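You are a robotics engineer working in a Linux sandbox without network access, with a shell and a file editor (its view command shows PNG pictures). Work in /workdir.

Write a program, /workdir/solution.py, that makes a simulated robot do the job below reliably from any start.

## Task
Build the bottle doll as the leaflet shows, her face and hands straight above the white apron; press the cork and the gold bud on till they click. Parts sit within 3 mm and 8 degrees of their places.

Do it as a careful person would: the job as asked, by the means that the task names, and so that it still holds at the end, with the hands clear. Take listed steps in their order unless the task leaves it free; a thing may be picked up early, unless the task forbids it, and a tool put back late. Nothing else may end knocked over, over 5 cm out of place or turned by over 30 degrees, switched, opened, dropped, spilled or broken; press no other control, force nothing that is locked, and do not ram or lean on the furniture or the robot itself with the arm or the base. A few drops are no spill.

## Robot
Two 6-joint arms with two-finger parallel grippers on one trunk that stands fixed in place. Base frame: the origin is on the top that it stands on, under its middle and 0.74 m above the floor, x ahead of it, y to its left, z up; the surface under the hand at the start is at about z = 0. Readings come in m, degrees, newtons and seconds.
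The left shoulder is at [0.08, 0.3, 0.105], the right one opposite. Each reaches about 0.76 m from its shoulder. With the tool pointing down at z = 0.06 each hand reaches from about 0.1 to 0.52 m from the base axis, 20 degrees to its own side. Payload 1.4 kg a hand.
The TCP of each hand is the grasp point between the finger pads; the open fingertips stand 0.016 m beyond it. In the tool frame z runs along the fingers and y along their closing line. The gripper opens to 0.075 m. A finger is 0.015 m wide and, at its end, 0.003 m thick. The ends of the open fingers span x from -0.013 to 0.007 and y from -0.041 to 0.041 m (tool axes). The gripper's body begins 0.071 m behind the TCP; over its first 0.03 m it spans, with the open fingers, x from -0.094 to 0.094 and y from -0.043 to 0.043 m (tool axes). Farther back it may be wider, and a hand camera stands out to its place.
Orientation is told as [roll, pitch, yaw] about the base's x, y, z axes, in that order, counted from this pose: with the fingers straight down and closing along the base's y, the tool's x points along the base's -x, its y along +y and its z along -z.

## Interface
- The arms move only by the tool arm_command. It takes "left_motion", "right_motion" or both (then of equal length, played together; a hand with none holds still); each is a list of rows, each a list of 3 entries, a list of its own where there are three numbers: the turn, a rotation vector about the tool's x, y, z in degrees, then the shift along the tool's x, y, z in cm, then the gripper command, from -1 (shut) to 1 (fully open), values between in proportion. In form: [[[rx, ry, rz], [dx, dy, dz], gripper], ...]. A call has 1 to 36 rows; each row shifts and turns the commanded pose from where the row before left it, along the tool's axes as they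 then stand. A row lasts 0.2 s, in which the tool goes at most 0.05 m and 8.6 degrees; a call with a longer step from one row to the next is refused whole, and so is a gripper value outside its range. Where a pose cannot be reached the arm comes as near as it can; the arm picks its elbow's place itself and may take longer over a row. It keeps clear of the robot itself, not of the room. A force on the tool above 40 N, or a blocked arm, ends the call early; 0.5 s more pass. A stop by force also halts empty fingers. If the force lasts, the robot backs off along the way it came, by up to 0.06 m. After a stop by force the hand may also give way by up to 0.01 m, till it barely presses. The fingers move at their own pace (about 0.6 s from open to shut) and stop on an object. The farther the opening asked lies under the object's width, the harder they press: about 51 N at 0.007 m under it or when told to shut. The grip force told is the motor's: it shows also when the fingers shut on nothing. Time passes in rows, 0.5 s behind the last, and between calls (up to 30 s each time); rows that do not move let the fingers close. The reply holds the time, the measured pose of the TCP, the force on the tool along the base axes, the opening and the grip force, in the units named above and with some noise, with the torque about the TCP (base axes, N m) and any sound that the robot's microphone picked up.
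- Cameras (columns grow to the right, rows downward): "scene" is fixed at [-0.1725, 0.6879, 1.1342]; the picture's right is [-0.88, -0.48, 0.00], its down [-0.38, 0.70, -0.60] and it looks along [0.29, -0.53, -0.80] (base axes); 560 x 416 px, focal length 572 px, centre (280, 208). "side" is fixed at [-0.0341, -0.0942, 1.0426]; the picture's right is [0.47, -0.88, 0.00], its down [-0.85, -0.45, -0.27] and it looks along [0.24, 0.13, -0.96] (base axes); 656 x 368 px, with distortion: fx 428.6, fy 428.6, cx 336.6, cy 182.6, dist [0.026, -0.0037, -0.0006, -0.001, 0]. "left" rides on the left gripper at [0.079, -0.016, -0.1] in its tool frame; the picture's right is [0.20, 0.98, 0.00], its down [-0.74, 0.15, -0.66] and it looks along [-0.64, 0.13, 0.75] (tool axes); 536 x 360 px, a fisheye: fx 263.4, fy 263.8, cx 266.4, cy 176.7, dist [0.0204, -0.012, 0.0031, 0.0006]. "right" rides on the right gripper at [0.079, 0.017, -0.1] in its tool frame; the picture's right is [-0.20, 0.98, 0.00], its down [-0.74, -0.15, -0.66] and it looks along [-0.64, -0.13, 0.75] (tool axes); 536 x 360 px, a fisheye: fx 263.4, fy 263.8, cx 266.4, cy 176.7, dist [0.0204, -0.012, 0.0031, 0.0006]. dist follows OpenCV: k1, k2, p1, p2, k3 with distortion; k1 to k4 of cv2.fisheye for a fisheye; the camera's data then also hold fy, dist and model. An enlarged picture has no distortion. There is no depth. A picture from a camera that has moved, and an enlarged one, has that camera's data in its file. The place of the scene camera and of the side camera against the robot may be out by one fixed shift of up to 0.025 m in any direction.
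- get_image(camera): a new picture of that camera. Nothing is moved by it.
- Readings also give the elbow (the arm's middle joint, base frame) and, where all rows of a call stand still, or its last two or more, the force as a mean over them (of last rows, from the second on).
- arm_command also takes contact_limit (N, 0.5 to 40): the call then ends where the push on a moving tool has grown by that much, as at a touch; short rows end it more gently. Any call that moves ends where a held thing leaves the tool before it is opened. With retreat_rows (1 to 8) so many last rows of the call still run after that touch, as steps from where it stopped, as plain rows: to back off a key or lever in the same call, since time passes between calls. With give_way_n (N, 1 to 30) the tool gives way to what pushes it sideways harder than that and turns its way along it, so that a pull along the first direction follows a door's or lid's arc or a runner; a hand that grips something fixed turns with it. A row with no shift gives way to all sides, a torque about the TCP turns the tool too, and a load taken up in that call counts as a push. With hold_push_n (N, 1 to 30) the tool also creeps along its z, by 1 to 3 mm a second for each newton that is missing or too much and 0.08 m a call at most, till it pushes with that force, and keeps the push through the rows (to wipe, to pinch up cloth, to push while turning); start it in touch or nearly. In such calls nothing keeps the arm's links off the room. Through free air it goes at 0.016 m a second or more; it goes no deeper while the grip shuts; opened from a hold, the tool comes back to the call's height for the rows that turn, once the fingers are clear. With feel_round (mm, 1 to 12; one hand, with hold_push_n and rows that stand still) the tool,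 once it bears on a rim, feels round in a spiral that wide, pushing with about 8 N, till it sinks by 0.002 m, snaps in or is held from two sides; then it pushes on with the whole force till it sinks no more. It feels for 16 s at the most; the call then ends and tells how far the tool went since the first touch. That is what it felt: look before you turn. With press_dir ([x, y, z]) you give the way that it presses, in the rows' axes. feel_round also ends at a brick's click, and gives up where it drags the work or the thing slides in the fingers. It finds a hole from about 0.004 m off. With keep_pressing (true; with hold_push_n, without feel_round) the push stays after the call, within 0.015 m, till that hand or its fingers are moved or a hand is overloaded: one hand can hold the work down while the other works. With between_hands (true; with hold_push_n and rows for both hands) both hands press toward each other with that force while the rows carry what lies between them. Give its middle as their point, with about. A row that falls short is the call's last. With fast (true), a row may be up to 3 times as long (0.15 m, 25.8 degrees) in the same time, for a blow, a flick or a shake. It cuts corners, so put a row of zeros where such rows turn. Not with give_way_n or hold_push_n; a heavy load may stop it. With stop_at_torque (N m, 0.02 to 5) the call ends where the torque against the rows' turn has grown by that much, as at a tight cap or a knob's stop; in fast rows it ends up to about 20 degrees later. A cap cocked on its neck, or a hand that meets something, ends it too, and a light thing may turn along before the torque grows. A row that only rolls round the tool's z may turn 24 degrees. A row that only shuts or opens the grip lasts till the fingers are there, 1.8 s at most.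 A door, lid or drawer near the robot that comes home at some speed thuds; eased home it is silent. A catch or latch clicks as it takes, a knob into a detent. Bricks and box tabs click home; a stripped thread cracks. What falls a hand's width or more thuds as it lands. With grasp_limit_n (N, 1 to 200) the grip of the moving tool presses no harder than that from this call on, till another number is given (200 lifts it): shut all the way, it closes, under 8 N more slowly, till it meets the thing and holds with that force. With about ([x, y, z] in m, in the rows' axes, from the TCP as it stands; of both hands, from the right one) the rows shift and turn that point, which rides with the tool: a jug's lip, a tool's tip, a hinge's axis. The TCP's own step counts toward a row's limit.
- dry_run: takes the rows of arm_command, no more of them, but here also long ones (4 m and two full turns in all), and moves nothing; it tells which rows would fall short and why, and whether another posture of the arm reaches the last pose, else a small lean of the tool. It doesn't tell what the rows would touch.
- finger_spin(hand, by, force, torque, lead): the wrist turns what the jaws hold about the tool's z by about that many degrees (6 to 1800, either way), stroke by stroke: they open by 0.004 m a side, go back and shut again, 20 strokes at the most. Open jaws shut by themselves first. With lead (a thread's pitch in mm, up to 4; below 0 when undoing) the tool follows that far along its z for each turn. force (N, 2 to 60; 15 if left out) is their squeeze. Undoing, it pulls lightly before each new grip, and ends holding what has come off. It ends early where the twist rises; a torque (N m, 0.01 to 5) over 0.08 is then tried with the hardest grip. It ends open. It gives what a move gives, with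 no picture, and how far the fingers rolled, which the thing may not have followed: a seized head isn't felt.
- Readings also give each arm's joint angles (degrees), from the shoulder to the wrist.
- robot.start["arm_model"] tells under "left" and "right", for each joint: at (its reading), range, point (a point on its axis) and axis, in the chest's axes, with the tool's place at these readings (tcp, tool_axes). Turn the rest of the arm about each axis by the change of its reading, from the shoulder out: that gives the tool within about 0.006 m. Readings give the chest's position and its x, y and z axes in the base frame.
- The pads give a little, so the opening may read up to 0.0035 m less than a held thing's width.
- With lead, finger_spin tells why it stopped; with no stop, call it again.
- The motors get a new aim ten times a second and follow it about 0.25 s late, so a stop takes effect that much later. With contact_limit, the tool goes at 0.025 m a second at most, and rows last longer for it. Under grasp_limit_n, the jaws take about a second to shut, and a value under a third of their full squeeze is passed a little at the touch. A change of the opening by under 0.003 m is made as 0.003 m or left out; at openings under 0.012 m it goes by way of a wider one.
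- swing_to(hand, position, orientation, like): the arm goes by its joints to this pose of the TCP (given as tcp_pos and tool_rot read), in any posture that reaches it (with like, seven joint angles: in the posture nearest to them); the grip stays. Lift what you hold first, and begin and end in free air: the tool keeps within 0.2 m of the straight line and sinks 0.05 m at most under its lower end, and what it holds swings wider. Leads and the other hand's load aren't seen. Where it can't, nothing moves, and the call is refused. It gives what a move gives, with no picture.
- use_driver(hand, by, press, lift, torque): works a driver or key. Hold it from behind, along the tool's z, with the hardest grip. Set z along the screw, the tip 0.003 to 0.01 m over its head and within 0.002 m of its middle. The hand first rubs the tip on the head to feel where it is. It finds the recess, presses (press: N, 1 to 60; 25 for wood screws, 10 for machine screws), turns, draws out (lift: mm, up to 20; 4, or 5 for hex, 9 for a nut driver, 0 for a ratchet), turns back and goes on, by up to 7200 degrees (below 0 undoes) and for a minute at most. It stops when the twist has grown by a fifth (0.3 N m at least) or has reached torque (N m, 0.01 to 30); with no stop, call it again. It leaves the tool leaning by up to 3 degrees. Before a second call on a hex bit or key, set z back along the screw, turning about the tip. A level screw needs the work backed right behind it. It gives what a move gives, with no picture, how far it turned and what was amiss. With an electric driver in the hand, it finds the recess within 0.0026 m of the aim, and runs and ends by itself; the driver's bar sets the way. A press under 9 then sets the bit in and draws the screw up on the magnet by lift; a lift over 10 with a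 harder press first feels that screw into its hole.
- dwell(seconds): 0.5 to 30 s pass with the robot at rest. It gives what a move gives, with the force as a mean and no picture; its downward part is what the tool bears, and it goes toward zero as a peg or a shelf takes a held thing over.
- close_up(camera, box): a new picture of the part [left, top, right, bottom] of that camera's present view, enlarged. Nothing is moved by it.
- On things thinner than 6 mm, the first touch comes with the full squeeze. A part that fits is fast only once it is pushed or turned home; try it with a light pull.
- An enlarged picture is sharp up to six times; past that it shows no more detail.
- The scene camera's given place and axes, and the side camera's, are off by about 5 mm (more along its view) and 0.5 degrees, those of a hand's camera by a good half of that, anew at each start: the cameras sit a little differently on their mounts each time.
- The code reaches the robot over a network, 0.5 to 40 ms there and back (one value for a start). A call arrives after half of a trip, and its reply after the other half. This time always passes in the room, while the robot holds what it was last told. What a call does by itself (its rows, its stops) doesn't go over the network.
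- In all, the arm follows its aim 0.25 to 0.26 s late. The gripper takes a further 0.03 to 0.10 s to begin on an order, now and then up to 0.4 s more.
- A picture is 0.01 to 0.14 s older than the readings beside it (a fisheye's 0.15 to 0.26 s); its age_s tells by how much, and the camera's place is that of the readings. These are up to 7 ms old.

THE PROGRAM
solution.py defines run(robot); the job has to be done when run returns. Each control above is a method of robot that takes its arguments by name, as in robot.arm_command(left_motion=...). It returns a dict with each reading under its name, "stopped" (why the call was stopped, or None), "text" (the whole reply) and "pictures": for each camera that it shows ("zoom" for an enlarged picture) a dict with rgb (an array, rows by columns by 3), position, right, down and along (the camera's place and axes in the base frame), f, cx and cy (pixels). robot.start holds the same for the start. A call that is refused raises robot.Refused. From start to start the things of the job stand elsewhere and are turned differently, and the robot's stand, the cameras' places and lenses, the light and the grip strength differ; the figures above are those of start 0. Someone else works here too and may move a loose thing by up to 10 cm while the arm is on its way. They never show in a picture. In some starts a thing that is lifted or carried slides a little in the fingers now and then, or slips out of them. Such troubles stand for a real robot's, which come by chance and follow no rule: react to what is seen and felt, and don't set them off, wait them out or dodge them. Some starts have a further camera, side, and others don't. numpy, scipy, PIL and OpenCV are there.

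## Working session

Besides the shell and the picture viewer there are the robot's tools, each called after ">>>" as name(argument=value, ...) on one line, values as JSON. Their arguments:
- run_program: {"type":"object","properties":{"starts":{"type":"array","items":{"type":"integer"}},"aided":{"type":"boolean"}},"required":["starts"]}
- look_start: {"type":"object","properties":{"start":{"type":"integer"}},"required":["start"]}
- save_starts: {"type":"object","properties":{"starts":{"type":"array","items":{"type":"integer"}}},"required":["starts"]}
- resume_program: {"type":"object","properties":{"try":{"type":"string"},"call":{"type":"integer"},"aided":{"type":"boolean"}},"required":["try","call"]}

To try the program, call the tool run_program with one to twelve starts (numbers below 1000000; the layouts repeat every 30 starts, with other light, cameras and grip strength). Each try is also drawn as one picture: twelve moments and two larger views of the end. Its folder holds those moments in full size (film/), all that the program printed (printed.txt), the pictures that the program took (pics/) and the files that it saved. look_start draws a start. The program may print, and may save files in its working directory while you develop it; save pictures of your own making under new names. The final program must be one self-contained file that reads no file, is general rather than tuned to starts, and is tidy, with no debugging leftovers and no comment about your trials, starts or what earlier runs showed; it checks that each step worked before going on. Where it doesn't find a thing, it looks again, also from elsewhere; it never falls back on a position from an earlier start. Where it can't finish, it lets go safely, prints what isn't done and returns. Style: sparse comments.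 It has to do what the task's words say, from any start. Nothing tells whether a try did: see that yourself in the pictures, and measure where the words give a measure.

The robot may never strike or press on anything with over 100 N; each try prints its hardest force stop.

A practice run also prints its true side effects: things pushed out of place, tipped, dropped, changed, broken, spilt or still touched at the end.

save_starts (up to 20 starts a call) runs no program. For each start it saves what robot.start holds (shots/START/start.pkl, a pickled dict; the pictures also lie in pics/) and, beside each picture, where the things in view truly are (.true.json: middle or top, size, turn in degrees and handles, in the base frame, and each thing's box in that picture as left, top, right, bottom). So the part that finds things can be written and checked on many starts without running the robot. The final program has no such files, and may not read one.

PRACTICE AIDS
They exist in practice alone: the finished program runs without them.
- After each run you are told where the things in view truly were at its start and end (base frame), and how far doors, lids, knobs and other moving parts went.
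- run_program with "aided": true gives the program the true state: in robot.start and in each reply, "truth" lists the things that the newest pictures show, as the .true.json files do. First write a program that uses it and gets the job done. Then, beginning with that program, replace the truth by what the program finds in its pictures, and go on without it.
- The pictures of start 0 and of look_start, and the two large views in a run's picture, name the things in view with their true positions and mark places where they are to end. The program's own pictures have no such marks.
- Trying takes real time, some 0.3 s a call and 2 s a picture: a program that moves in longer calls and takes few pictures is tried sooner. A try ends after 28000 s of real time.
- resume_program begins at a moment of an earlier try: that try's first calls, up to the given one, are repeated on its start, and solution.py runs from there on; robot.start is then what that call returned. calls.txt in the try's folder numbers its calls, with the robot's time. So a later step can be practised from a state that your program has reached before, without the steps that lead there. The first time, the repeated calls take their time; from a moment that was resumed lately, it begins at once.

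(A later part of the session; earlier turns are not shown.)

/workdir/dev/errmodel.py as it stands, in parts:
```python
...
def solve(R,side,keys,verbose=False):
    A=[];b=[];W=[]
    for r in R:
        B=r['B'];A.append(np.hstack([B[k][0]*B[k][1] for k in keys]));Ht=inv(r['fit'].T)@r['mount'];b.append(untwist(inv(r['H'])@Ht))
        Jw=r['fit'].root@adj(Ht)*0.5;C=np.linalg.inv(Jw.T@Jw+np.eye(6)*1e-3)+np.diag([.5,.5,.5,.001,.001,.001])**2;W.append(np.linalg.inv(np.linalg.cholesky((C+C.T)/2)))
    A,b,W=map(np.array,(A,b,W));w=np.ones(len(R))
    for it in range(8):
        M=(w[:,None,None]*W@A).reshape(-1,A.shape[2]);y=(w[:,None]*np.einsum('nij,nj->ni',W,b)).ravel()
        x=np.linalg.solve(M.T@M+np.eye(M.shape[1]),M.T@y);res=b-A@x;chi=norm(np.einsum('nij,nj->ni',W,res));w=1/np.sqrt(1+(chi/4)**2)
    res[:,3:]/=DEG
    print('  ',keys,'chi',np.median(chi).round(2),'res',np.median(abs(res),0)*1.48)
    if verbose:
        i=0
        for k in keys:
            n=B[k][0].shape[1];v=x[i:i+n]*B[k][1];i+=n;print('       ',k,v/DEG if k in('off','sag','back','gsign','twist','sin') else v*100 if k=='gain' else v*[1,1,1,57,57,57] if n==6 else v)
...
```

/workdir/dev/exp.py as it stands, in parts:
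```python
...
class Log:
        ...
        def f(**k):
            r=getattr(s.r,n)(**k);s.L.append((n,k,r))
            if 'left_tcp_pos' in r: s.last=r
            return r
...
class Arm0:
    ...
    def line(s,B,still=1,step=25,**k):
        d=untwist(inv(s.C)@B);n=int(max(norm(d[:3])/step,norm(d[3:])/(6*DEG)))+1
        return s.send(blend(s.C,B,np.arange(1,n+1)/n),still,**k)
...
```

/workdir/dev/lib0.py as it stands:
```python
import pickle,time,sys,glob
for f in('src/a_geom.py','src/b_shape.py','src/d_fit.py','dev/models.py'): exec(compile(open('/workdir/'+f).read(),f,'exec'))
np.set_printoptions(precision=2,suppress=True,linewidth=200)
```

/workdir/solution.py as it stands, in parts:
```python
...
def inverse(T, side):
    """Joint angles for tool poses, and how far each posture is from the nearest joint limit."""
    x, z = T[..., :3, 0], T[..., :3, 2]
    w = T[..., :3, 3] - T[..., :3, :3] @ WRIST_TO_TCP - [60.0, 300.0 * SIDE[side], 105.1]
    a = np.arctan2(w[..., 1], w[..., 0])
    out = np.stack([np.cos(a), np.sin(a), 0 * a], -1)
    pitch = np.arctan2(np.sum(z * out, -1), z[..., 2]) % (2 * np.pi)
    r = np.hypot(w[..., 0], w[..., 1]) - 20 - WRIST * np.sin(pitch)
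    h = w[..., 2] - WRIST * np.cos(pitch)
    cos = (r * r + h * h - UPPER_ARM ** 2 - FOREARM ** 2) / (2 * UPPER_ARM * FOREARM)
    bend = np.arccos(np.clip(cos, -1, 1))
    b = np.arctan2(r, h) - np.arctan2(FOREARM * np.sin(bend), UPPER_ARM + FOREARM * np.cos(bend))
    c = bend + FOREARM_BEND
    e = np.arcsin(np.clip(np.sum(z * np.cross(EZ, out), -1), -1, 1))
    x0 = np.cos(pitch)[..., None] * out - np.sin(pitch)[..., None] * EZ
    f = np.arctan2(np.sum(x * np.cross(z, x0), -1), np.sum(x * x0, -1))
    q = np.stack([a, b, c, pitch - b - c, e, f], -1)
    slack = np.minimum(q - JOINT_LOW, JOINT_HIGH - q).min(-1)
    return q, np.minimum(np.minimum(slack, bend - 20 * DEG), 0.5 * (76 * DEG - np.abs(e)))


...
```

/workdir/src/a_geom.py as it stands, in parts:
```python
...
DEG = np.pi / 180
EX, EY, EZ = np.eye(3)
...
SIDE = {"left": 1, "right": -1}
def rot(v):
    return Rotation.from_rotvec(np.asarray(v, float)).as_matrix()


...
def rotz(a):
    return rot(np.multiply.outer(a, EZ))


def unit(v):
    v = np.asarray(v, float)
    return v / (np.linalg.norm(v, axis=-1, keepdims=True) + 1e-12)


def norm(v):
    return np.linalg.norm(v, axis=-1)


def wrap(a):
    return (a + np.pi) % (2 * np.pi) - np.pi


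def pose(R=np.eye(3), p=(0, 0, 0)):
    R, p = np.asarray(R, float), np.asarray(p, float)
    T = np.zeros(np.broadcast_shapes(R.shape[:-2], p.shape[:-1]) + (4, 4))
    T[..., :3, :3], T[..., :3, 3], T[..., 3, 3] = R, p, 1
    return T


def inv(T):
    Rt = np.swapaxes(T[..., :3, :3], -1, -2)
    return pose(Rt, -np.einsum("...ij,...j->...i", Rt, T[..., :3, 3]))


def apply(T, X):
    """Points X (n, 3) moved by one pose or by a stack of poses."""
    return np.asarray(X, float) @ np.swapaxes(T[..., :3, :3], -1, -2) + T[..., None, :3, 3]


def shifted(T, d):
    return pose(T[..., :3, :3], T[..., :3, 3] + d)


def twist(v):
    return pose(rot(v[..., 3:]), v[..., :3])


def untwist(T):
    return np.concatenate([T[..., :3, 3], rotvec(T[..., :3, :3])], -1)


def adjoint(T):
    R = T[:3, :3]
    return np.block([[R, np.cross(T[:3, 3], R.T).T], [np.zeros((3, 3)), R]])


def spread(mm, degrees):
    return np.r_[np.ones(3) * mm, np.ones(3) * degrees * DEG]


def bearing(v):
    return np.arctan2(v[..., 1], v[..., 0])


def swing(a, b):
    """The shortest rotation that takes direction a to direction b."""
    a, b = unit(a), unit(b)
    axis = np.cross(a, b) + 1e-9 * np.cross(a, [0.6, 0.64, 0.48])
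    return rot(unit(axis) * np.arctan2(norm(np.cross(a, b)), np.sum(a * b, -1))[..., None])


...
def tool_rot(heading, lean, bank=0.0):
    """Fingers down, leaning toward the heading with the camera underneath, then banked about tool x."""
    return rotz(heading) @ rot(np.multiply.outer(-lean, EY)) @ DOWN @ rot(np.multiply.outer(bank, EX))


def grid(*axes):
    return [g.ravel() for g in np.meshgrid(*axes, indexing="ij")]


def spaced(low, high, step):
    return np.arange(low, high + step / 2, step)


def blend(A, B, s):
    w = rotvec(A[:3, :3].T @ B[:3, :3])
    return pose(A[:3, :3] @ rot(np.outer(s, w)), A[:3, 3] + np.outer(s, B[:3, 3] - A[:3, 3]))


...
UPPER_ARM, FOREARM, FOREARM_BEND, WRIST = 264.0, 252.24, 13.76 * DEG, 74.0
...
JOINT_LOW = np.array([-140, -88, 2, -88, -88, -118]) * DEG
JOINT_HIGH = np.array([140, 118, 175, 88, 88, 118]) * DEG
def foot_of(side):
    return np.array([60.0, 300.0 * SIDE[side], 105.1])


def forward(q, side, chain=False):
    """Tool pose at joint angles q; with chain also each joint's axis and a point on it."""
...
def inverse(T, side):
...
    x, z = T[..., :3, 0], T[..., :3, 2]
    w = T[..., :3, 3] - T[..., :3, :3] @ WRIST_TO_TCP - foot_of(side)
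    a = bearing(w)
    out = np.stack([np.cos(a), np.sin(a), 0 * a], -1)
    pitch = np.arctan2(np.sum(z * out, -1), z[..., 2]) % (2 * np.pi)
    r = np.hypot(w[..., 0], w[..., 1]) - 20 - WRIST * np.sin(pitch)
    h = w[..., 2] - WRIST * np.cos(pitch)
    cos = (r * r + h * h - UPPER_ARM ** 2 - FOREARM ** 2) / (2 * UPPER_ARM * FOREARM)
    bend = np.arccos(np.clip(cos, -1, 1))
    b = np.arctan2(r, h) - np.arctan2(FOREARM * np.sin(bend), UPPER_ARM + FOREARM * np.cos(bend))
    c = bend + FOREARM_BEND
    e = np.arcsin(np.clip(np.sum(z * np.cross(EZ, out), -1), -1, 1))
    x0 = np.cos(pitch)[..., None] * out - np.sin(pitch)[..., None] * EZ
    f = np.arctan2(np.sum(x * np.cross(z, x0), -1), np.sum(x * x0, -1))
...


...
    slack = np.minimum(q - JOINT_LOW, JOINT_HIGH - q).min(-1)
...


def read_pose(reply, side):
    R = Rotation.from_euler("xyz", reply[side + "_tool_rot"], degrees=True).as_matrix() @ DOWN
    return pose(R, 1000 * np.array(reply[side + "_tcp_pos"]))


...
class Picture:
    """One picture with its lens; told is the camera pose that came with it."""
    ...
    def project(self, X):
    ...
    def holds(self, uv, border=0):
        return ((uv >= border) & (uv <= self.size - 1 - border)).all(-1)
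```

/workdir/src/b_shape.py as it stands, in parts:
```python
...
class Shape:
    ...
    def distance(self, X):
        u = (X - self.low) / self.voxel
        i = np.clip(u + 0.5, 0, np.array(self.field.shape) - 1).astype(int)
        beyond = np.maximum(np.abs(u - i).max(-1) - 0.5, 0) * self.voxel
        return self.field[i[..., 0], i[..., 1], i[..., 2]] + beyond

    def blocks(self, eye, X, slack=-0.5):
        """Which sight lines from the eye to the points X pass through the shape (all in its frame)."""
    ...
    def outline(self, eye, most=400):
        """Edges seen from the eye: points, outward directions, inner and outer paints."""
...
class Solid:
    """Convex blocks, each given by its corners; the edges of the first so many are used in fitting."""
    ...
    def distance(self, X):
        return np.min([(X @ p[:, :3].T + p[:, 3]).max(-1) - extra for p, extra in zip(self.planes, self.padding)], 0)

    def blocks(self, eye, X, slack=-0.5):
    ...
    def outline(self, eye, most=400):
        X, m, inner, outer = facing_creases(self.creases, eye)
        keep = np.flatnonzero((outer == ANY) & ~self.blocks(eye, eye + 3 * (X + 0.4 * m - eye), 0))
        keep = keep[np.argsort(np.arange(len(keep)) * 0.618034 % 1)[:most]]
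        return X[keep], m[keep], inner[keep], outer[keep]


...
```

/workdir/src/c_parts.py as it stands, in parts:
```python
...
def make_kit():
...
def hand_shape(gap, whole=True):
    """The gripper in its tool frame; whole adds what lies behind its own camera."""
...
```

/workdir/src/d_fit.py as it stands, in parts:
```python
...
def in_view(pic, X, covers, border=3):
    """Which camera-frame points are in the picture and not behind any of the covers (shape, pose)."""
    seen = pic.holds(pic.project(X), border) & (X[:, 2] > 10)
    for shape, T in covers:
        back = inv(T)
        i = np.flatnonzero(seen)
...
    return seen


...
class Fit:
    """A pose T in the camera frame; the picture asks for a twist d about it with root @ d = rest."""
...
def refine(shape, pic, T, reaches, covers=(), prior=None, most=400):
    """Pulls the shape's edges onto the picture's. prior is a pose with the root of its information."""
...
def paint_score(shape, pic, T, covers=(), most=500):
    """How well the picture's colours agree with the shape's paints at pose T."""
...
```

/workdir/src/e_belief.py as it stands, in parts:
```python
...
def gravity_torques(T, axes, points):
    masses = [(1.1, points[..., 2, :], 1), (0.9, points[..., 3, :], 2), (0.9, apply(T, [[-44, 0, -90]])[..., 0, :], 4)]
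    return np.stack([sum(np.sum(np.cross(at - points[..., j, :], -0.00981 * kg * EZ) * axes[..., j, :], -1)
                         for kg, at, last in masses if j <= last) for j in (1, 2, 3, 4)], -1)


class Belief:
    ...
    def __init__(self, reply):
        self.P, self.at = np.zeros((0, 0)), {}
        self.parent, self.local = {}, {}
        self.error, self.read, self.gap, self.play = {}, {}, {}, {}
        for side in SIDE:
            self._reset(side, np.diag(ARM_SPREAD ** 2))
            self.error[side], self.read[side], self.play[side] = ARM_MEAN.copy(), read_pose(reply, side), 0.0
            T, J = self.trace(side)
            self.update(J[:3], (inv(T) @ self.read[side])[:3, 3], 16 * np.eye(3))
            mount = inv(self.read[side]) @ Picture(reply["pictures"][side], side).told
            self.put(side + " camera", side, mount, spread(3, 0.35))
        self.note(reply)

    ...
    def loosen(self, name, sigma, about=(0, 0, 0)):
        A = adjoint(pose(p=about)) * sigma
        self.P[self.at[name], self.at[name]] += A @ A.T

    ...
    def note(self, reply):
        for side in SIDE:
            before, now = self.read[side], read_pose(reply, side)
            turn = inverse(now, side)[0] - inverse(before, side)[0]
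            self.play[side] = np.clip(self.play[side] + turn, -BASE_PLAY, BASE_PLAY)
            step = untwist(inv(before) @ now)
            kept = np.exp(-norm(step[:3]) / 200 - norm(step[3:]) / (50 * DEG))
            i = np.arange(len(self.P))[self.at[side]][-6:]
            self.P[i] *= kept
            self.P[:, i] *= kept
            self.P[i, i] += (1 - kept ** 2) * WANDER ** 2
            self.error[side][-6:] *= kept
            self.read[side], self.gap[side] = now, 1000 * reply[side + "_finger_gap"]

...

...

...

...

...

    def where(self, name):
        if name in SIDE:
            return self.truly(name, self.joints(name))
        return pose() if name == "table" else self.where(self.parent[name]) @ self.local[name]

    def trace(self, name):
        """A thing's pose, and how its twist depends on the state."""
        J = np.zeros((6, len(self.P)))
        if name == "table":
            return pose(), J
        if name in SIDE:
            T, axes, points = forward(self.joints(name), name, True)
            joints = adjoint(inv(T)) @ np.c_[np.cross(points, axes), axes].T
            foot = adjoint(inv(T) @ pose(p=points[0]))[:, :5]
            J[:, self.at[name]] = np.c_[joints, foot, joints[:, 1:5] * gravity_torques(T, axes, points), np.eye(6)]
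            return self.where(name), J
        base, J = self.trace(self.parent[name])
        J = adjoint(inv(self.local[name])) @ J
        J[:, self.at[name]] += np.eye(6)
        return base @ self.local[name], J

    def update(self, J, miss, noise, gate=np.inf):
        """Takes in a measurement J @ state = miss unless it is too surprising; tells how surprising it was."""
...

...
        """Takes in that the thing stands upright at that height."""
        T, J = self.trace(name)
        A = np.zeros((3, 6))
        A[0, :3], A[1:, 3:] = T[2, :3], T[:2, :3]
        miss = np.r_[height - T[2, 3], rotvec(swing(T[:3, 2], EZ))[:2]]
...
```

```bash
cd /workdir; python3 - <<'E'
s=open('src/a_geom.py').read()
s=s.replace('''"""Joint angles for tool poses, and how far each posture is from the nearest joint limit."""''','''"""Joint angles for tool poses."""''')
old=s[s.index("    q = np.stack([a, b, c, pitch"):s.index("def read_pose")]
s=s.replace(old,'''    return np.stack([a, b, c, pitch - b - c, e, f], -1)


def slack_of(q):
    """How far each posture is from a joint limit, a stretched elbow or a wrist in line."""
    slack = np.minimum(q - JOINT_LOW, JOINT_HIGH - q).min(-1)
    return np.minimum(np.minimum(slack, q[..., 2] - FOREARM_BEND - 20 * DEG), 0.5 * (76 * DEG - np.abs(q[..., 4])))


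''')
open('src/a_geom.py','w').write(s)
s=open('src/e_belief.py').read()
s=s.replace("36 * np.eye(3)","16 * np.eye(3)").replace("inverse(now, side)[0][0] - inverse(before, side)[0][0]","inverse(now, side)[0] - inverse(before, side)[0]").replace("inverse(self.read[name], name)[0]","inverse(self.read[name], name)")
old=s[s.index("    def truly("):s.index("    def where(")]
s=s.replace(old,'''    def _stand_error(self, side):
        R, foot = rot(np.r_[self.error[side][9:11], 0]), foot_of(side)
        return pose(R, foot + self.error[side][6:9] - R @ foot)

    def _joint_errors(self, side, q):
        errors = self.error[side][:6] + 0 * q
        errors[..., 1:5] += self.error[side][11:15] * gravity_torques(*forward(q, side, True))
        errors[..., 0] -= self.play[side]
        return errors

    def truly(self, side, q):
        """Where the hand is when its joints read q."""
        return self._stand_error(side) @ forward(q + self._joint_errors(side, q), side) @ twist(self.error[side][15:])

    def joints_for(self, side, T):
        q = inverse(inv(self._stand_error(side)) @ T @ inv(twist(self.error[side][15:])), side)
        return q - self._joint_errors(side, q - self.error[side][:6])

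    def joints(self, side):
        return inverse(self.read[side], side)

''').replace("self.truly(name, self.read[name])","self.truly(name, self.joints(name))").replace("inverse(self.read[name], name), name","self.joints(name), name")
s=s.replace("self.update(A @ J, miss, np.diag([0.3, 0.2 * DEG, 0.2 * DEG]) ** 2)","return self.update(A @ J, miss, np.diag([0.3, 0.2 * DEG, 0.2 * DEG]) ** 2, gate) <= gate").replace("def stand(self, name, height):","def stand(self, name, height, gate=np.inf):")
open('src/e_belief.py','w').write(s)
s=open('src/d_fit.py').read()
s=s.replace("seen[i] = ~shape.blocks(back[:3, 3], apply(back, X[i]), 0.8)","seen[i] = ~shape.blocks(back[:3, 3], apply(back, X[i]), 1.5 if isinstance(shape, Solid) else 0.7)")
open('src/d_fit.py','w').write(s)
E
cat > src/f_scene.py <<'E'


BOARDS = ("left board", "right board")
LEAFLET_ROOM = Solid([np.vstack([LEAFLET.V - 6 * EX, LEAFLET.V + 120 * EX])], "white")
FAR = 30.0


def other(side):
    return "right" if side == "left" else "left"


def balls_at(X, radius):
    return np.c_[X, np.full(len(X), radius)]


def link_points(q, side):
    """Points along the forearm and wrist."""
    points = forward(q, side, True)[2]
    elbow, knuckle, wrist = (points[..., j, None, :] for j in (2, 3, 4))
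    return np.concatenate([elbow + (knuckle - elbow) * np.linspace(0, 1, 7)[:, None], (knuckle + wrist) / 2, wrist], -2)


class Scene(Belief):
    """The belief with shapes: what covers what in a picture, and how much room a hand has."""

    def __init__(self, reply):
        super().__init__(reply)
        self.kit = make_kit()
        self.shapes = {name: part.shape for name, part in self.kit.items()}
        self.shapes.update({BOARDS[0]: BOARD, BOARDS[1]: BOARD, "leaflet": LEAFLET})
        self.floor = 150.0

    def things(self):
        return [name for name in self.shapes if name in self.parent]

    def holder(self, name):
        while name not in SIDE and name != "table":
            name = self.parent[name]
        return name

    def carried(self, side):
        return [name for name in self.things() if self.holder(name) == side]

    def centre(self, name):
        return apply(self.where(name), [self.kit[name].centre])[0]

    def support(self, X):
        height = np.zeros(np.shape(X)[:-1])
        for name in BOARDS:
            if name in self.parent:
                T = self.where(name)
                height[(np.abs((X - T[:3, 3]) @ T[:3, :2]) < BOARD.V.max(0)[:2]).all(-1)] = BOARD_TOP
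        return height

    def above_ground(self, X):
        clear = X[..., 2] - self.floor
        for name, solid in zip(BOARDS + ("leaflet",), (BOARD, BOARD, LEAFLET_ROOM)):
            if name in self.parent:
                T = self.where(name)
                clear = np.minimum(clear, solid.distance((X - T[:3, 3]) @ T[:3, :3]))
        return clear

    def thing_balls(self, side, skip=()):
        """Balls (x, y, z, radius) that stand for everything on the table."""
        balls = [balls_at(np.outer(spaced(0, 600, 40), EZ), 85)]
        for name in self.things():
            if name in skip or self.holder(name) == side:
                continue
            shape, T = self.shapes[name], self.where(name)
            if name in self.kit:
                balls.append(balls_at(apply(T, shape.points[:int(60 + 4 * shape.radius)]), 1.0))
            else:
                edges = shape.creases[shape.creases[:, 2] > BOARD_TOP - 1, :3]
                balls.append(balls_at(apply(T, edges), 8 if name == "leaflet" else 0))
            if name == "right board":
                balls.append(balls_at(apply(T, PEGS[:-2]), 3.5))
        return np.vstack(balls)

    def arm_balls(self, side, T=None):
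        T = self.where(side) if T is None else T
        gap = self.gap[side] / 2
        hand = [[-1, y, 8, 12] for y in (gap, -gap)] + [[-10, y, -12, 20] for y in (gap, -gap)]
        hand += [[x, y, z, 30] for x, z in ((-18, -42), (-18, -72), (-50, -62), (-80, -72)) for y in (gap + 8, 0, -gap - 8)]
        hand += [[-44, 0, z, 40] for z in (-110, -150, -190)] + [[x, 0, -115, 28] for x in (0, 40, 85)]
        hand = np.array(hand, float)
        balls = np.vstack([np.c_[apply(T, hand[:, :3]), hand[:, 3]], balls_at(link_points(self.joints_for(side, T), side), 48)])
        return balls + [0, 0, 0, 8]

    def clearance(self, side, T, gap, balls, carrying=True):
        """For each hand pose, the least distance from the ground and the balls, up to FAR."""
        hand = hand_shape(round(gap))
        corners = apply(T, hand.V)
        clear = np.minimum((self.above_ground(corners) - hand.V_padding).min(-1), FAR)
        own_foot = np.maximum(norm(corners[..., :2] - foot_of(side)[:2]) - 75, corners[..., 2] - 190)
        links = link_points(self.joints_for(side, T), side)
        clear = np.minimum.reduce([clear, own_foot.min(-1), self.above_ground(links).min(-1) - 45])
        coarse = np.vstack([balls[balls[:, 3] > 4], balls[balls[:, 3] <= 4][::12]])
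        clear = np.minimum(clear, (norm(links[:, :, None] - coarse[:, :3]) - coarse[:, 3]).min((1, 2)) - 48)
        movers = [(hand, T)]
        for name in self.carried(side) if carrying else ():
            held = T @ inv(self.where(side)) @ self.where(name)
            clear = np.minimum(clear, self.above_ground(apply(held, self.shapes[name].points[:80])).min(-1))
            movers.append((self.shapes[name], held))
        for shape, poses in movers:
            X = apply(inv(poses), balls[:, :3])
            reach = (balls[:, 3] + FAR)[:, None]
            i, j = np.nonzero(((X > shape.V.min(0) - reach) & (X < shape.V.max(0) + reach)).all(-1))
            np.minimum.at(clear, i, shape.distance(X[i, j]) - balls[j, 3])
        return clear

    def covers(self, side, camera, skip=(), hands=True):
        back = inv(camera)
        covers = [(self.shapes[name], back @ self.where(name)) for name in self.things() if name not in skip]
        if hands:
            covers += [(hand_shape(round(self.gap[s]), s != side), back @ self.where(s)) for s in SIDE]
        return covers

    def sight(self, side, name):
        """A thing's pose in a camera's frame, and how its twist depends on the state."""
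        (camera, K), (T, J) = self.trace(side + " camera"), self.trace(name)
        M = inv(camera) @ T
        return M, J - adjoint(inv(M)) @ K

    def absorb(self, side, name, shape, fit, gate=np.inf):
        M, J = self.sight(side, name)
        middle = fit.points[0].mean(0)
        ray = middle - inv(fit.T)[:3, 3]
        size = np.sqrt(np.mean((fit.points[1] @ np.ones(3)) ** 2 * 0 + np.sum((fit.points[0] - middle) * fit.points[1], 1) ** 2))
        doubt = np.diag(spread(0.1 + 0.0006 * norm(ray), 0.1 + 8 / shape.radius) ** 2)
        doubt[:3, :3] += np.outer(ray, ray) * (0.002 + 0.06 / size) ** 2
        A = fit.root @ adjoint(pose(p=middle))
        miss = fit.rest - fit.root @ untwist(inv(fit.T) @ M)
        return self.update(fit.root @ J, miss, np.eye(6) + A @ doubt @ A.T, gate)

    def match(self, pic, shape, M, C, covers):
        """The best fit to the picture around pose M with covariance C."""
        X, m = shape.outline(inv(M)[:3, 3], 100)[:2]
        if not len(X):
            return Fit(M)
        J = np.c_[m, np.cross(X, m)]
        wide = 2.5 * np.sqrt(np.percentile(np.einsum("ij,jk,ik->i", J, C, J), 70))
        middle = apply(M, [shape.middle])[0]
        fine = max(0.9, 3 * norm(middle) / pic.f[0])
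        first = np.clip(wide, 1.5 * fine, max(0.3 * shape.radius if isinstance(shape, Solid) else 5, 2 * fine))
        reaches = np.r_[np.geomspace(first, fine, 2 + int(np.log(first / fine) / 0.6)), fine]
        prior = M, np.linalg.inv(np.linalg.cholesky(C))
        starts = [M]
        if wide > 1.5 * first:
            turns = np.arange(6) * np.pi / 3
            sideways = np.c_[np.cos(turns), np.sin(turns), 0 * turns] @ swing(EZ, middle).T
            starts += list(shifted(M, sideways * min(0.6 * wide, 2 * first)))
        if len(starts) > 1:
            M = max((refine(shape, pic, T, reaches[:2], covers, prior, 150) for T in starts), key=lambda f: f.score).T
        return refine(shape, pic, M, reaches, covers, prior)

    def measure(self, pic, name, moved=None):
        """Refines a thing's pose from a picture just taken. moved: how far it may have been pushed unnoticed."""
        side, shape = pic.camera, self.shapes[name]
        M, J = self.sight(side, name)
        covers = self.covers(side, self.where(side + " camera"), [name])
        A = adjoint(pose(p=shape.middle))
        C = J @ self.P @ J.T + A @ np.diag(spread(0.25, 0.4) ** 2) @ A.T
        fit, loose = self.match(pic, shape, M, C, covers), False
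        if moved is not None:
            second = self.match(pic, shape, M, C + A @ np.diag(moved ** 2) @ A.T, covers)
            if second.score > 1.12 * fit.score + 0.02:
                fit, loose = second, True
        paint = paint_score(shape, pic, fit.T, covers) if name in self.kit else 1
        seen = fit.count >= 30 and fit.score > 0.2 and paint > 0.45
        surprise = -1  #D
        if seen:
            if loose:
                self.loosen(name, moved, shape.middle)
            surprise = self.absorb(side, name, shape, fit, 9)
            if surprise > 9 and moved is not None:
                self.loosen(name, moved, shape.middle)
                surprise = self.absorb(side, name, shape, fit, 9)
            seen = surprise <= 9
        DBG.measured(self, pic, name, M, fit, paint, loose, surprise, seen)  #D
        return seen

    def measure_fingers(self, pic):
        side = pic.camera
        M, J = self.sight(side, side)
        shape = hand_shape(round(self.gap[side]), False)
        fit = self.match(pic, shape, M, J @ self.P @ J.T + np.diag(spread(0.3, 0.1) ** 2), ())
        DBG.measured(self, pic, "fingers", M, fit, 1, False, -1, fit.score > 0.25)  #D
        return fit.score > 0.25 and self.absorb(side, side, shape, fit, 6) <= 6
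E
sed -i 's/size = np.sqrt(np.mean((fit.points\[1\] @ np.ones(3)) \*\* 2 \* 0 + np.sum((fit.points\[0\] - middle) \* fit.points\[1\], 1) \*\* 2))/size = np.sqrt(np.mean(np.sum((fit.points[0] - middle) * fit.points[1], 1) ** 2))/' src/f_scene.py
cat > src/g_arm.py <<'E'


# ---------------------------------------------------------------- moving

class Setback(Exception):
    """A step didn't go as planned; the job takes stock and tries again."""


def resting_pose(side):
    return pose(tool_rot(0, 35 * DEG), [320, 385 * SIDE[side], 255])


class Arm:
    """One arm. Poses given to it are true ones; aim is the pose that its motors have been told."""

    def __init__(self, robot, scene, side):
        self.robot, self.scene, self.side = robot, scene, side
        self.aim, self.opening = scene.read[side], 75.0
        self.gain, self.reply = np.ones(3, np.float32), robot.start

    @property
    def T(self):
        return self.scene.where(self.side)

    def reading_for(self, T):
        return forward(self.scene.joints_for(self.side, T), self.side)

    def send(self, aims, rest=0):
        aims = np.array([self.aim, *aims, *[aims[-1]] * rest])
        steps = untwist(inv(aims[:-1]) @ aims[1:])
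        rows = [[(d[3:] / DEG).tolist(), (d[:3] / 10).tolist(), self.opening / 37.5 - 1] for d in steps]
        for first in range(0, len(rows), 36):
            try:
                self.reply = self.robot.arm_command(**{self.side + "_motion": rows[first:first + 36]})
            except self.robot.Refused as refusal:
                raise Setback(f"a move was refused: {refusal}")
            self.scene.note(self.reply)
            self.aim = aims[min(first + 36, len(rows))]
            trouble = self.reply["stopped"] or next((key for key in self.reply if "out of reach" in key), None)
            if trouble:
                self.aim = self.scene.read[self.side]
                raise Setback(f"the {self.side} arm stopped: {trouble}")

    def follow(self, dense, speed, rest):
        """Runs along closely spaced aims, easing in and out."""
        steps = untwist(inv(dense[:-1]) @ dense[1:])
        effort = np.r_[0, np.cumsum(np.maximum(norm(steps[:, :3]) / speed, norm(steps[:, 3:]) / (7.5 * DEG)) + 1e-9)]
        count = int(effort[-1]) + 1 + 2 * (effort[-1] > 1.5)
        pace = np.minimum(1, np.minimum(np.arange(1, count + 1), np.arange(count, 0, -1)) / 2.5)
        pace = pace if pace.sum() >= effort[-1] else np.ones(count)
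        at = np.interp(np.cumsum(pace) / pace.sum() * effort[-1], effort, np.arange(len(dense)))
        i = np.minimum(at.astype(int), len(steps) - 1)
        self.send(dense[i] @ twist(steps[i] * (at - i)[:, None]), rest)

    def glide(self, T, speed=14, rest=1):
        self.follow(blend(self.aim, self.reading_for(T), np.linspace(0, 1, 12)), speed, rest)

    def nudge(self, T, speed=5, gain=1.0):
        """Moves the aim by as much as the hand is off T, so that friction and sag drop out."""
        read = self.scene.read[self.side]
        aim = self.aim @ twist(gain * untwist(inv(read) @ self.reading_for(T)))
        self.follow(blend(self.aim, aim, np.linspace(0, 1, 4)), speed, 1)

    def lag(self):
        return (self.aim - self.scene.read[self.side])[:3, 3]

    def settle(self, T, tolerance=0.6):
        for _ in range(4):
            off = untwist(inv(self.T) @ T)
            if norm(off[:3]) < tolerance and norm(off[3:]) < 0.8 * DEG or norm(self.lag()) > 7:
                break
            self.nudge(T, gain=0.85)

    def relax(self):
        self.follow(blend(self.aim, self.scene.read[self.side], np.linspace(0, 1, 4)), 5, 1)

    def grip(self, opening):
        opening = float(np.clip(opening, 0, 75))
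        if opening != self.opening:
            self.opening = opening
            self.send([self.aim], 2)

    def route(self, goal):
        """Joint-space waypoints to the goal that keep clear of everything, or None."""
        scene, side = self.scene, self.side
        balls = np.vstack([scene.thing_balls(side), scene.arm_balls(other(side))])
        start, end = inverse(self.aim, side), scene.joints_for(side, goal)
        ends = np.array([self.T, goal])
        tight = scene.clearance(side, ends, scene.gap[side], balls)

        def free(a, b):
            q = a + np.outer(np.linspace(0, 1, 4 + int(np.abs(b - a).max() / (1.8 * DEG))), b - a)
            T = scene.truly(side, q)
            away = norm(T[:, None, :3, 3] - ends[:, :3, 3])
            needed = np.minimum(14, (tight - 2 + 0.12 * away).min(1))
            return (scene.clearance(side, T, scene.gap[side], balls) >= needed).all()

        def stops(poses):
            q = scene.joints_for(side, np.array(poses))
            return list(q[slack_of(q) > 3 * DEG])

        def near(T):
            return stops([shifted(T, h * EZ - back * T[:3, 2]) for h, back in ((45, 0), (0, 60), (90, 30), (40, 110))])

        if free(start, end):
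            return [end]
        rng = np.random.default_rng(0)
        hubs = stops([resting_pose(side)] + [
            pose(tool_rot(h, rng.uniform(25, 70) * DEG), foot_of(side) + rotz(h) @ [rng.uniform(200, 380), 0, rng.uniform(90, 240)])
            for h in rng.uniform(-1.1, 1.1, 14)])
        options = [[a] for a in near(self.T) + near(goal) + hubs] + [[a, b] for a in near(self.T) for b in near(goal) + hubs]
        options += [[a, b] for a in hubs for b in near(goal)] + [[a, h, b] for a in near(self.T) for h in hubs[:3] for b in near(goal)]
        options.sort(key=lambda way: np.sum(norm(np.diff([start, *way, end], axis=0)) + 0.2))
        known = {}
        for way in options:
            legs = [(tuple(a), tuple(b)) for a, b in zip([start] + way, way + [end])]
            if all(known.get(leg, True) for leg in legs) and all(
                    known[leg] if leg in known else known.setdefault(leg, free(*np.array(leg))) for leg in legs):
                return way + [end]
        return None

    def travel(self, way):
        for q in way:
            start = inverse(self.aim, self.side)
            dense = forward(start + np.outer(np.linspace(0, 1, 60), q - start), self.side)
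            self.follow(dense, 30 if self.scene.carried(self.side) else 40, int(q is way[-1]))

    def picture(self, points=None, margin=0.0):
        """A new picture from this hand: the whole view, or enlarged around the points."""
        if points is None:
            data = self.robot.get_image(camera=self.side)["pictures"][self.side]
        else:
            whole = Picture(self.robot.start["pictures"][self.side], self.side)
            X = apply(inv(self.scene.where(self.side + " camera")), points)
            uv, pad = whole.project(X), (margin * whole.f[0] / norm(X))[:, None]
            low, high = (uv - pad).min(0), (uv + pad).max(0)
            half = int(np.clip((high - low).max() / 2, 45, whole.size.min() / 2 - 1))
            u, v = np.clip((low + high) / 2, half, whole.size - half).astype(int).tolist()
            data = self.robot.close_up(camera=self.side, box=[u - half, v - half, u + half, v + half])["pictures"]["zoom"]
        pic = Picture(data, self.side)
        pic.gain, pic.joints, pic.gap = self.gain, {s: self.scene.joints(s) for s in SIDE}, dict(self.scene.gap)
        return pic
E
cat > src/h_plan.py <<'E'


# ---------------------------------------------------------------- planning

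HOVER, STAND_OFF, LIFT = 16.0, 48.0, 32.0


@lru_cache(maxsize=None)
def grips_on(part):
    """Tool poses in the part's frame, with a cost for gripping near the edge of the pads."""
    seats = [(7 - m, 16 - m, m) for m in (10, 8, 6.5, 5.2, 4.2, 3.3)] + [(-0.5, 16 - m, m) for m in (7, 5.5, 4.4)]
    seats = np.array([s for s in seats if s[2] > (4 if part.holds[0] > 8 else 0) and s[2] > (7.5 if part.holds[0] > 22 else 0)])
    slants = np.array([0, 28, -28, 50, -50] if part.paint == "black" else [0]) * DEG
    turn, slant, lean, height, k = grid(spaced(0, 345, 15) * DEG, slants, spaced(-180, 172.5, 7.5) * DEG, part.holds, range(len(seats)))
    if part.paint == "green":
        turn = np.where(np.sin(turn) >= 0, 1, -1) * np.pi / 2 + wrap(2 * turn + np.pi) / 4.5
    R = rotz(turn) @ rot(np.outer(slant, EX)) @ tool_rot(0, lean)
    x, z, margin = seats[k].T
    G = pose(R, np.outer(height, EZ) - x[:, None] * R[..., 0] - z[:, None] * R[..., 2])
    return G, 4 / margin + 0.3 * np.abs(slant) + 0.004 * (height - part.holds[0])


def posture_cost(q):
    slack = slack_of(q)
    return np.where(slack > 3 * DEG, 4 * DEG / np.maximum(slack, 0.01) + 0.12 * (q[..., 4] ** 2 + q[..., 5] ** 2), np.inf)


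def outward(side, point):
    return bearing(point - foot_of(side))


def backed(T, distances):
    return shifted(T, -np.multiply.outer(distances, T[:3, 2]))


def cheapest(cost, most):
    order = np.argsort(cost, axis=None)[:most]
    return order[np.isfinite(cost.ravel()[order])]


class Planner:
    def __init__(self, scene):
        self.scene = scene

    def reachable(self, side, T, slack=2 * DEG):
        return (slack_of(self.scene.joints_for(side, T)) > slack).all()

    def view(self, side, point, distance, rise, azimuth=None, skip=(), avoid=(), gap=0):
        """A hand pose whose camera sees the point from about that distance, elevation and compass direction."""
        scene = self.scene
        turn, lean, bank, across = grid(spaced(-135, 135, 15), spaced(-40, 100, 7), [-25, 0, 25], [-0.4, 0, 0.4])
        R, mount = tool_rot(outward(side, point) + turn * DEG, lean * DEG, bank * DEG), scene.local[side + " camera"]
        rays = np.einsum("nij,nj->ni", R @ mount[:3, :3], unit(np.c_[across, -0.27 + 0 * across, 1 + 0 * across]))
        T = pose(R, point - distance * rays - R @ mount[:3, 3])
        q = scene.joints_for(side, T)
        cost = posture_cost(q) + 3 * np.abs(np.arcsin(-rays[:, 2]) - rise) + 0.25 * norm(q - scene.joints(side)) + 0.6 * np.abs(across)
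        if azimuth is not None:
            cost += 1.5 * np.abs(wrap(bearing(rays)[:, None] - np.atleast_1d(azimuth))).min(1)
        lowest = (apply(T, hand_shape(round(gap)).V)[..., 2]).min(1)
        cost[(lowest < scene.floor + 62) | (T[:, 0, 3] > (470 if scene.floor else 560))] = np.inf
        balls = np.vstack([scene.thing_balls(side), *[scene.arm_balls(other(side), H) for H in avoid]])
        covers = scene.covers(side, pose(), skip, False) + [(hand_shape(round(scene.gap[other(side)])), H) for H in avoid[:1]]
        probes = point + np.array([[0, 0, 0], [8, 0, 4], [-8, 0, 4], [0, 8, 4], [0, -8, 4]])
        for chunk in np.array_split(cheapest(cost, 900), 30):
            for i in chunk[scene.clearance(side, T[chunk], gap, balls) > 20] if len(chunk) else ():
                eye = (T[i] @ mount)[:3, 3]
                if not any(s.blocks(apply(inv(H), [eye])[0], apply(inv(H), probes), 0).any() for s, H in covers):
                    return T[i]
        return None

    def open_grips(self, side, name):
        """The grips on a part as it lies that the arm reaches without touching the ground, with their costs."""
        scene, part = self.scene, self.scene.kit[name]
        G, cost = grips_on(part)
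        T = scene.where(name)
        keep = (G[:, :3, 2] @ T[2, :3] < (0.1 if name == "cork" or T[2, 3] > 60 else -0.5)) & (G[:, :3, 0] @ T[2, :3] < 0.75)
        G, cost, H = G[keep], cost[keep], T @ G[keep]
        hand = hand_shape(round(part.width + 8))
        keep = (apply(H, hand.V)[..., 2] - hand.V_padding).min(1) > 1.2
        G, cost, H = G[keep], cost[keep], H[keep]
        cost = cost + posture_cost(scene.joints_for(side, H)) + 0.5 * np.abs(H[:, 2, 1])
        keep = np.isfinite(cost)
        G, cost, H = G[keep], cost[keep], H[keep]
        keep = (scene.above_ground(apply(H, hand.V)) - hand.V_padding).min(1, initial=FAR) > 1.2
        return G[keep], cost[keep]

    def opening_for(self, side, name, H, held_at=None, extras=(22, 14, 8), least=1.0):
        """How wide the fingers can open around the part with the hand at H, or None if they can't get there."""
        scene, part = self.scene, self.scene.kit[name]
        path = backed(H, np.array([0, 12, 28, STAND_OFF]))
        own = apply(inv(path) @ (scene.where(name) if held_at is None else held_at), part.shape.points)
        if not self.reachable(side, path) or hand_shape(round(part.width + 2.5)).distance(own[0]).min() < -0.2:
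            return None
        balls = scene.thing_balls(side, [name])
        for extra in extras:
            gap = round(part.width + extra)
            if hand_shape(gap).distance(own).min() > 2.2 and scene.clearance(side, path, gap, balls, False).min() > least:
                return gap
        return None

    def can_pick(self, side, name, G):
        H = self.scene.where(name) @ G
        return self.reachable(side, shifted(H, LIFT * EZ)) and self.opening_for(side, name, H) is not None

    def can_put(self, side, name, goal, G, rise):
        scene, H = self.scene, goal @ G
        path = shifted(H, np.outer(np.linspace(0, rise, 6), EZ))
        if not self.reachable(side, path) or self.opening_for(side, name, H, goal, (14, 8), 0.5) is None:
            return False
        return scene.clearance(side, path, scene.kit[name].width, scene.thing_balls(side, [name]), False).min() > 0.5

    def best_move(self, side, name, G, cost, goals, rise):
        """The cheapest workable grip and goal; goals and cost have a row for each choice and a column for each grip."""
        H, held = goals @ G, self.scene.holder(name) == side
        cost = cost + np.maximum(*(posture_cost(self.scene.joints_for(side, shifted(H, h * EZ))) for h in (0, rise)))
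        picks, tries = {}, 0
        for k in cheapest(cost, 4000):
            choice, i = divmod(k, len(G))
            if i not in picks:
                picks[i], tries = 3 * (held or self.can_pick(side, name, G[i])), tries + 1
            if picks[i] or held:
                if self.can_put(side, name, goals[choice, i], G[i], rise):
                    return cost[choice, i], G[i], goals[choice, i]
                picks[i], tries = picks[i] - 1, tries + 1
            if tries > 250:
                break
        return None

    def grips(self, side, name):
        if self.scene.holder(name) == side:
            return inv(self.scene.local[name])[None], np.zeros(1)
        return self.open_grips(side, name)

    def onto_doll(self, side, name):
        scene, part = self.scene, self.scene.kit[name]
        G, cost = self.grips(side, name)
        level = np.abs(G[:, 2, 1]) < 0.3
        G, cost = G[level], cost[level]
        seat = scene.where("bottle") @ pose(p=part.seat * EZ)
        heading = outward(side, seat[:3, 3]) - bearing(seat[:3, 0]) - (bearing(G[:, :3, 1]) - np.pi / 2)
        spins = 0 * heading[None] if part.faces else heading + spaced(-60, 60, 15)[:, None] * DEG
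        return self.best_move(side, name, G, cost, seat @ pose(rotz(spins)), part.entry - part.seat + HOVER)

    def room_at(self, X, skip):
        """How far each spot is from things and from steps in the ground."""
        balls = self.scene.thing_balls(None, skip)
        balls = balls[balls[:, 2] < 100][::2]
        return np.array([(norm(balls[:, :2] - x[:2]) - balls[:, 3]).min() for x in X])

    def work_spot(self):
        """A free spot on the table that both hands reach well."""
        X = np.stack(grid(spaced(240, 480, 10), spaced(-180, 180, 10), [0.0]), -1)
        room, reach = self.room_at(X, ["bottle"]), np.maximum(*(norm((X - foot_of(s))[:, :2]) for s in SIDE))
        cost = np.abs(reach - 390) / 100 + np.maximum(300 - X[:, 0], 0) / 100 + (np.maximum(85 - room, 0) / 40) ** 2
        cost[(self.scene.support(X) > 0) | (room < 36) | (self.scene.above_ground(X + 5 * EZ) < 4)] = np.inf
        return X[cost.argmin()] if np.isfinite(cost.min()) else self.scene.where("bottle")[:3, 3]

    def bottle_move(self, side, spot):
        """Brings the bottle to the spot with its apron as nearly toward the robot as one grip allows."""
        G, cost = self.grips(side, "bottle")
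        yaws = spaced(-180, 172.5, 7.5) * DEG
        goals = np.repeat(pose(rotz(np.pi + yaws), spot)[:, None], len(G), 1)
        return self.best_move(side, "bottle", G, cost + 2.5 * np.maximum(np.abs(yaws) - 0.1, 0)[:, None], goals, LIFT)

    def turn_spots(self, side, name):
        X = np.stack(grid(spaced(160, 440, 15), spaced(-470, 420, 15), [0.0]), -1)
        reach = norm((X - foot_of(side))[:, :2])
        X, reach = X[(reach > 170) & (reach < 380)], reach[(reach > 170) & (reach < 380)]
        X[:, 2] = self.scene.support(X)
        room = self.room_at(X, [name])
        cost = np.abs(reach - 255) / 150 + (np.maximum(80 - room, 0) / 40) ** 2 + np.maximum(np.abs(X[:, 1]) - 380, 0) / 60
        if "bottle" in self.scene.parent and name != "bottle":
            cost += np.maximum(150 - norm((X - self.scene.where("bottle")[:3, 3])[:, :2]), 0) / 40
        cost[room < self.scene.kit[name].width / 2 + 8] = np.inf
        spots = []
        while len(spots) < 3 and np.isfinite(cost.min()):
            spots.append(X[cost.argmin()])
            cost[norm(X - spots[-1]) < 70] = np.inf
        return spots

    def turn_over(self, side, name):
        """A grip, and a pose to set the part down in, that bring it nearest to standing the way it is needed."""
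        scene, part = self.scene, self.scene.kit[name]
        G, grip_cost = self.grips(side, name)
        keep = np.argsort(grip_cost + np.random.default_rng(0).uniform(0, 0.5, len(G)))[:1500]
        G, grip_cost = G[keep], grip_cost[keep]
        turn, lean, bank = grid(spaced(-120, 120, 15), spaced(-45, 52.5, 7.5), spaced(-40, 40, 8))
        hand, doll = hand_shape(round(part.width + 8)), scene.where("bottle")
        for spot in self.turn_spots(side, name) if len(G) else ():
            away = outward(side, spot)
            R = tool_rot(away + turn * DEG, lean * DEG, bank * DEG)
            low = (R[:, 2] @ hand.V.T - hand.V_padding).min(1)
            arm_cost = posture_cost(scene.joints_for(side, pose(R, spot + 25 * EZ))) + np.where(low < -30, np.inf, 0)
            R, low, arm_cost = (a[np.isfinite(arm_cost)] for a in (R, low, arm_cost))
            tilted = np.einsum("jab,ib->jia", R, G[:, 2, :3])
            tilt = np.arccos(np.clip(np.abs(tilted[..., 2]) if part.flips else tilted[..., 2], -1, 1))
            cost = 2 * tilt + 0.6 * np.clip(tilt - 0.25, 0, 1) * (1 - np.cos(bearing(tilted) - away))
            if part.faces:
                front = np.einsum("jab,ib->jia", R, G[:, 0, :3])
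                wanted = bearing(doll[:3, 0]) + away - outward(side, doll[:3, 3])
                cost += 0.6 * np.maximum(np.abs(wrap(bearing(front) - wanted)) - 0.3, 0)
            ups, which = np.unique(R[:, 2].round(4), axis=0, return_inverse=True)
            bottom = np.array([(H @ ups.T).min(0) for H in apply(inv(G), part.shape.points[:200])]).T[which.ravel()]
            drop = np.maximum(bottom - low[:, None] + 1.3, 0.3)
            cost += np.where(drop < 6, 0.08 * drop, np.inf) + 0.5 * grip_cost + 0.5 * arm_cost[:, None]
            best = np.argsort(cost, 0)[:4]
            columns = np.arange(len(G))
            goals = pose(R[best]) @ inv(G)
            middle = goals[..., :3, :3] @ part.centre + goals[..., :3, 3]
            goals[..., :2, 3] += spot[:2] - middle[..., :2]
            goals[..., 2, 3] += spot[2] + (drop - bottom)[best, columns]
            move = self.best_move(side, name, G, 2 * cost[best, columns], goals, LIFT)
            if move:
                return move
        return None
E
```

```text
(no output)
```

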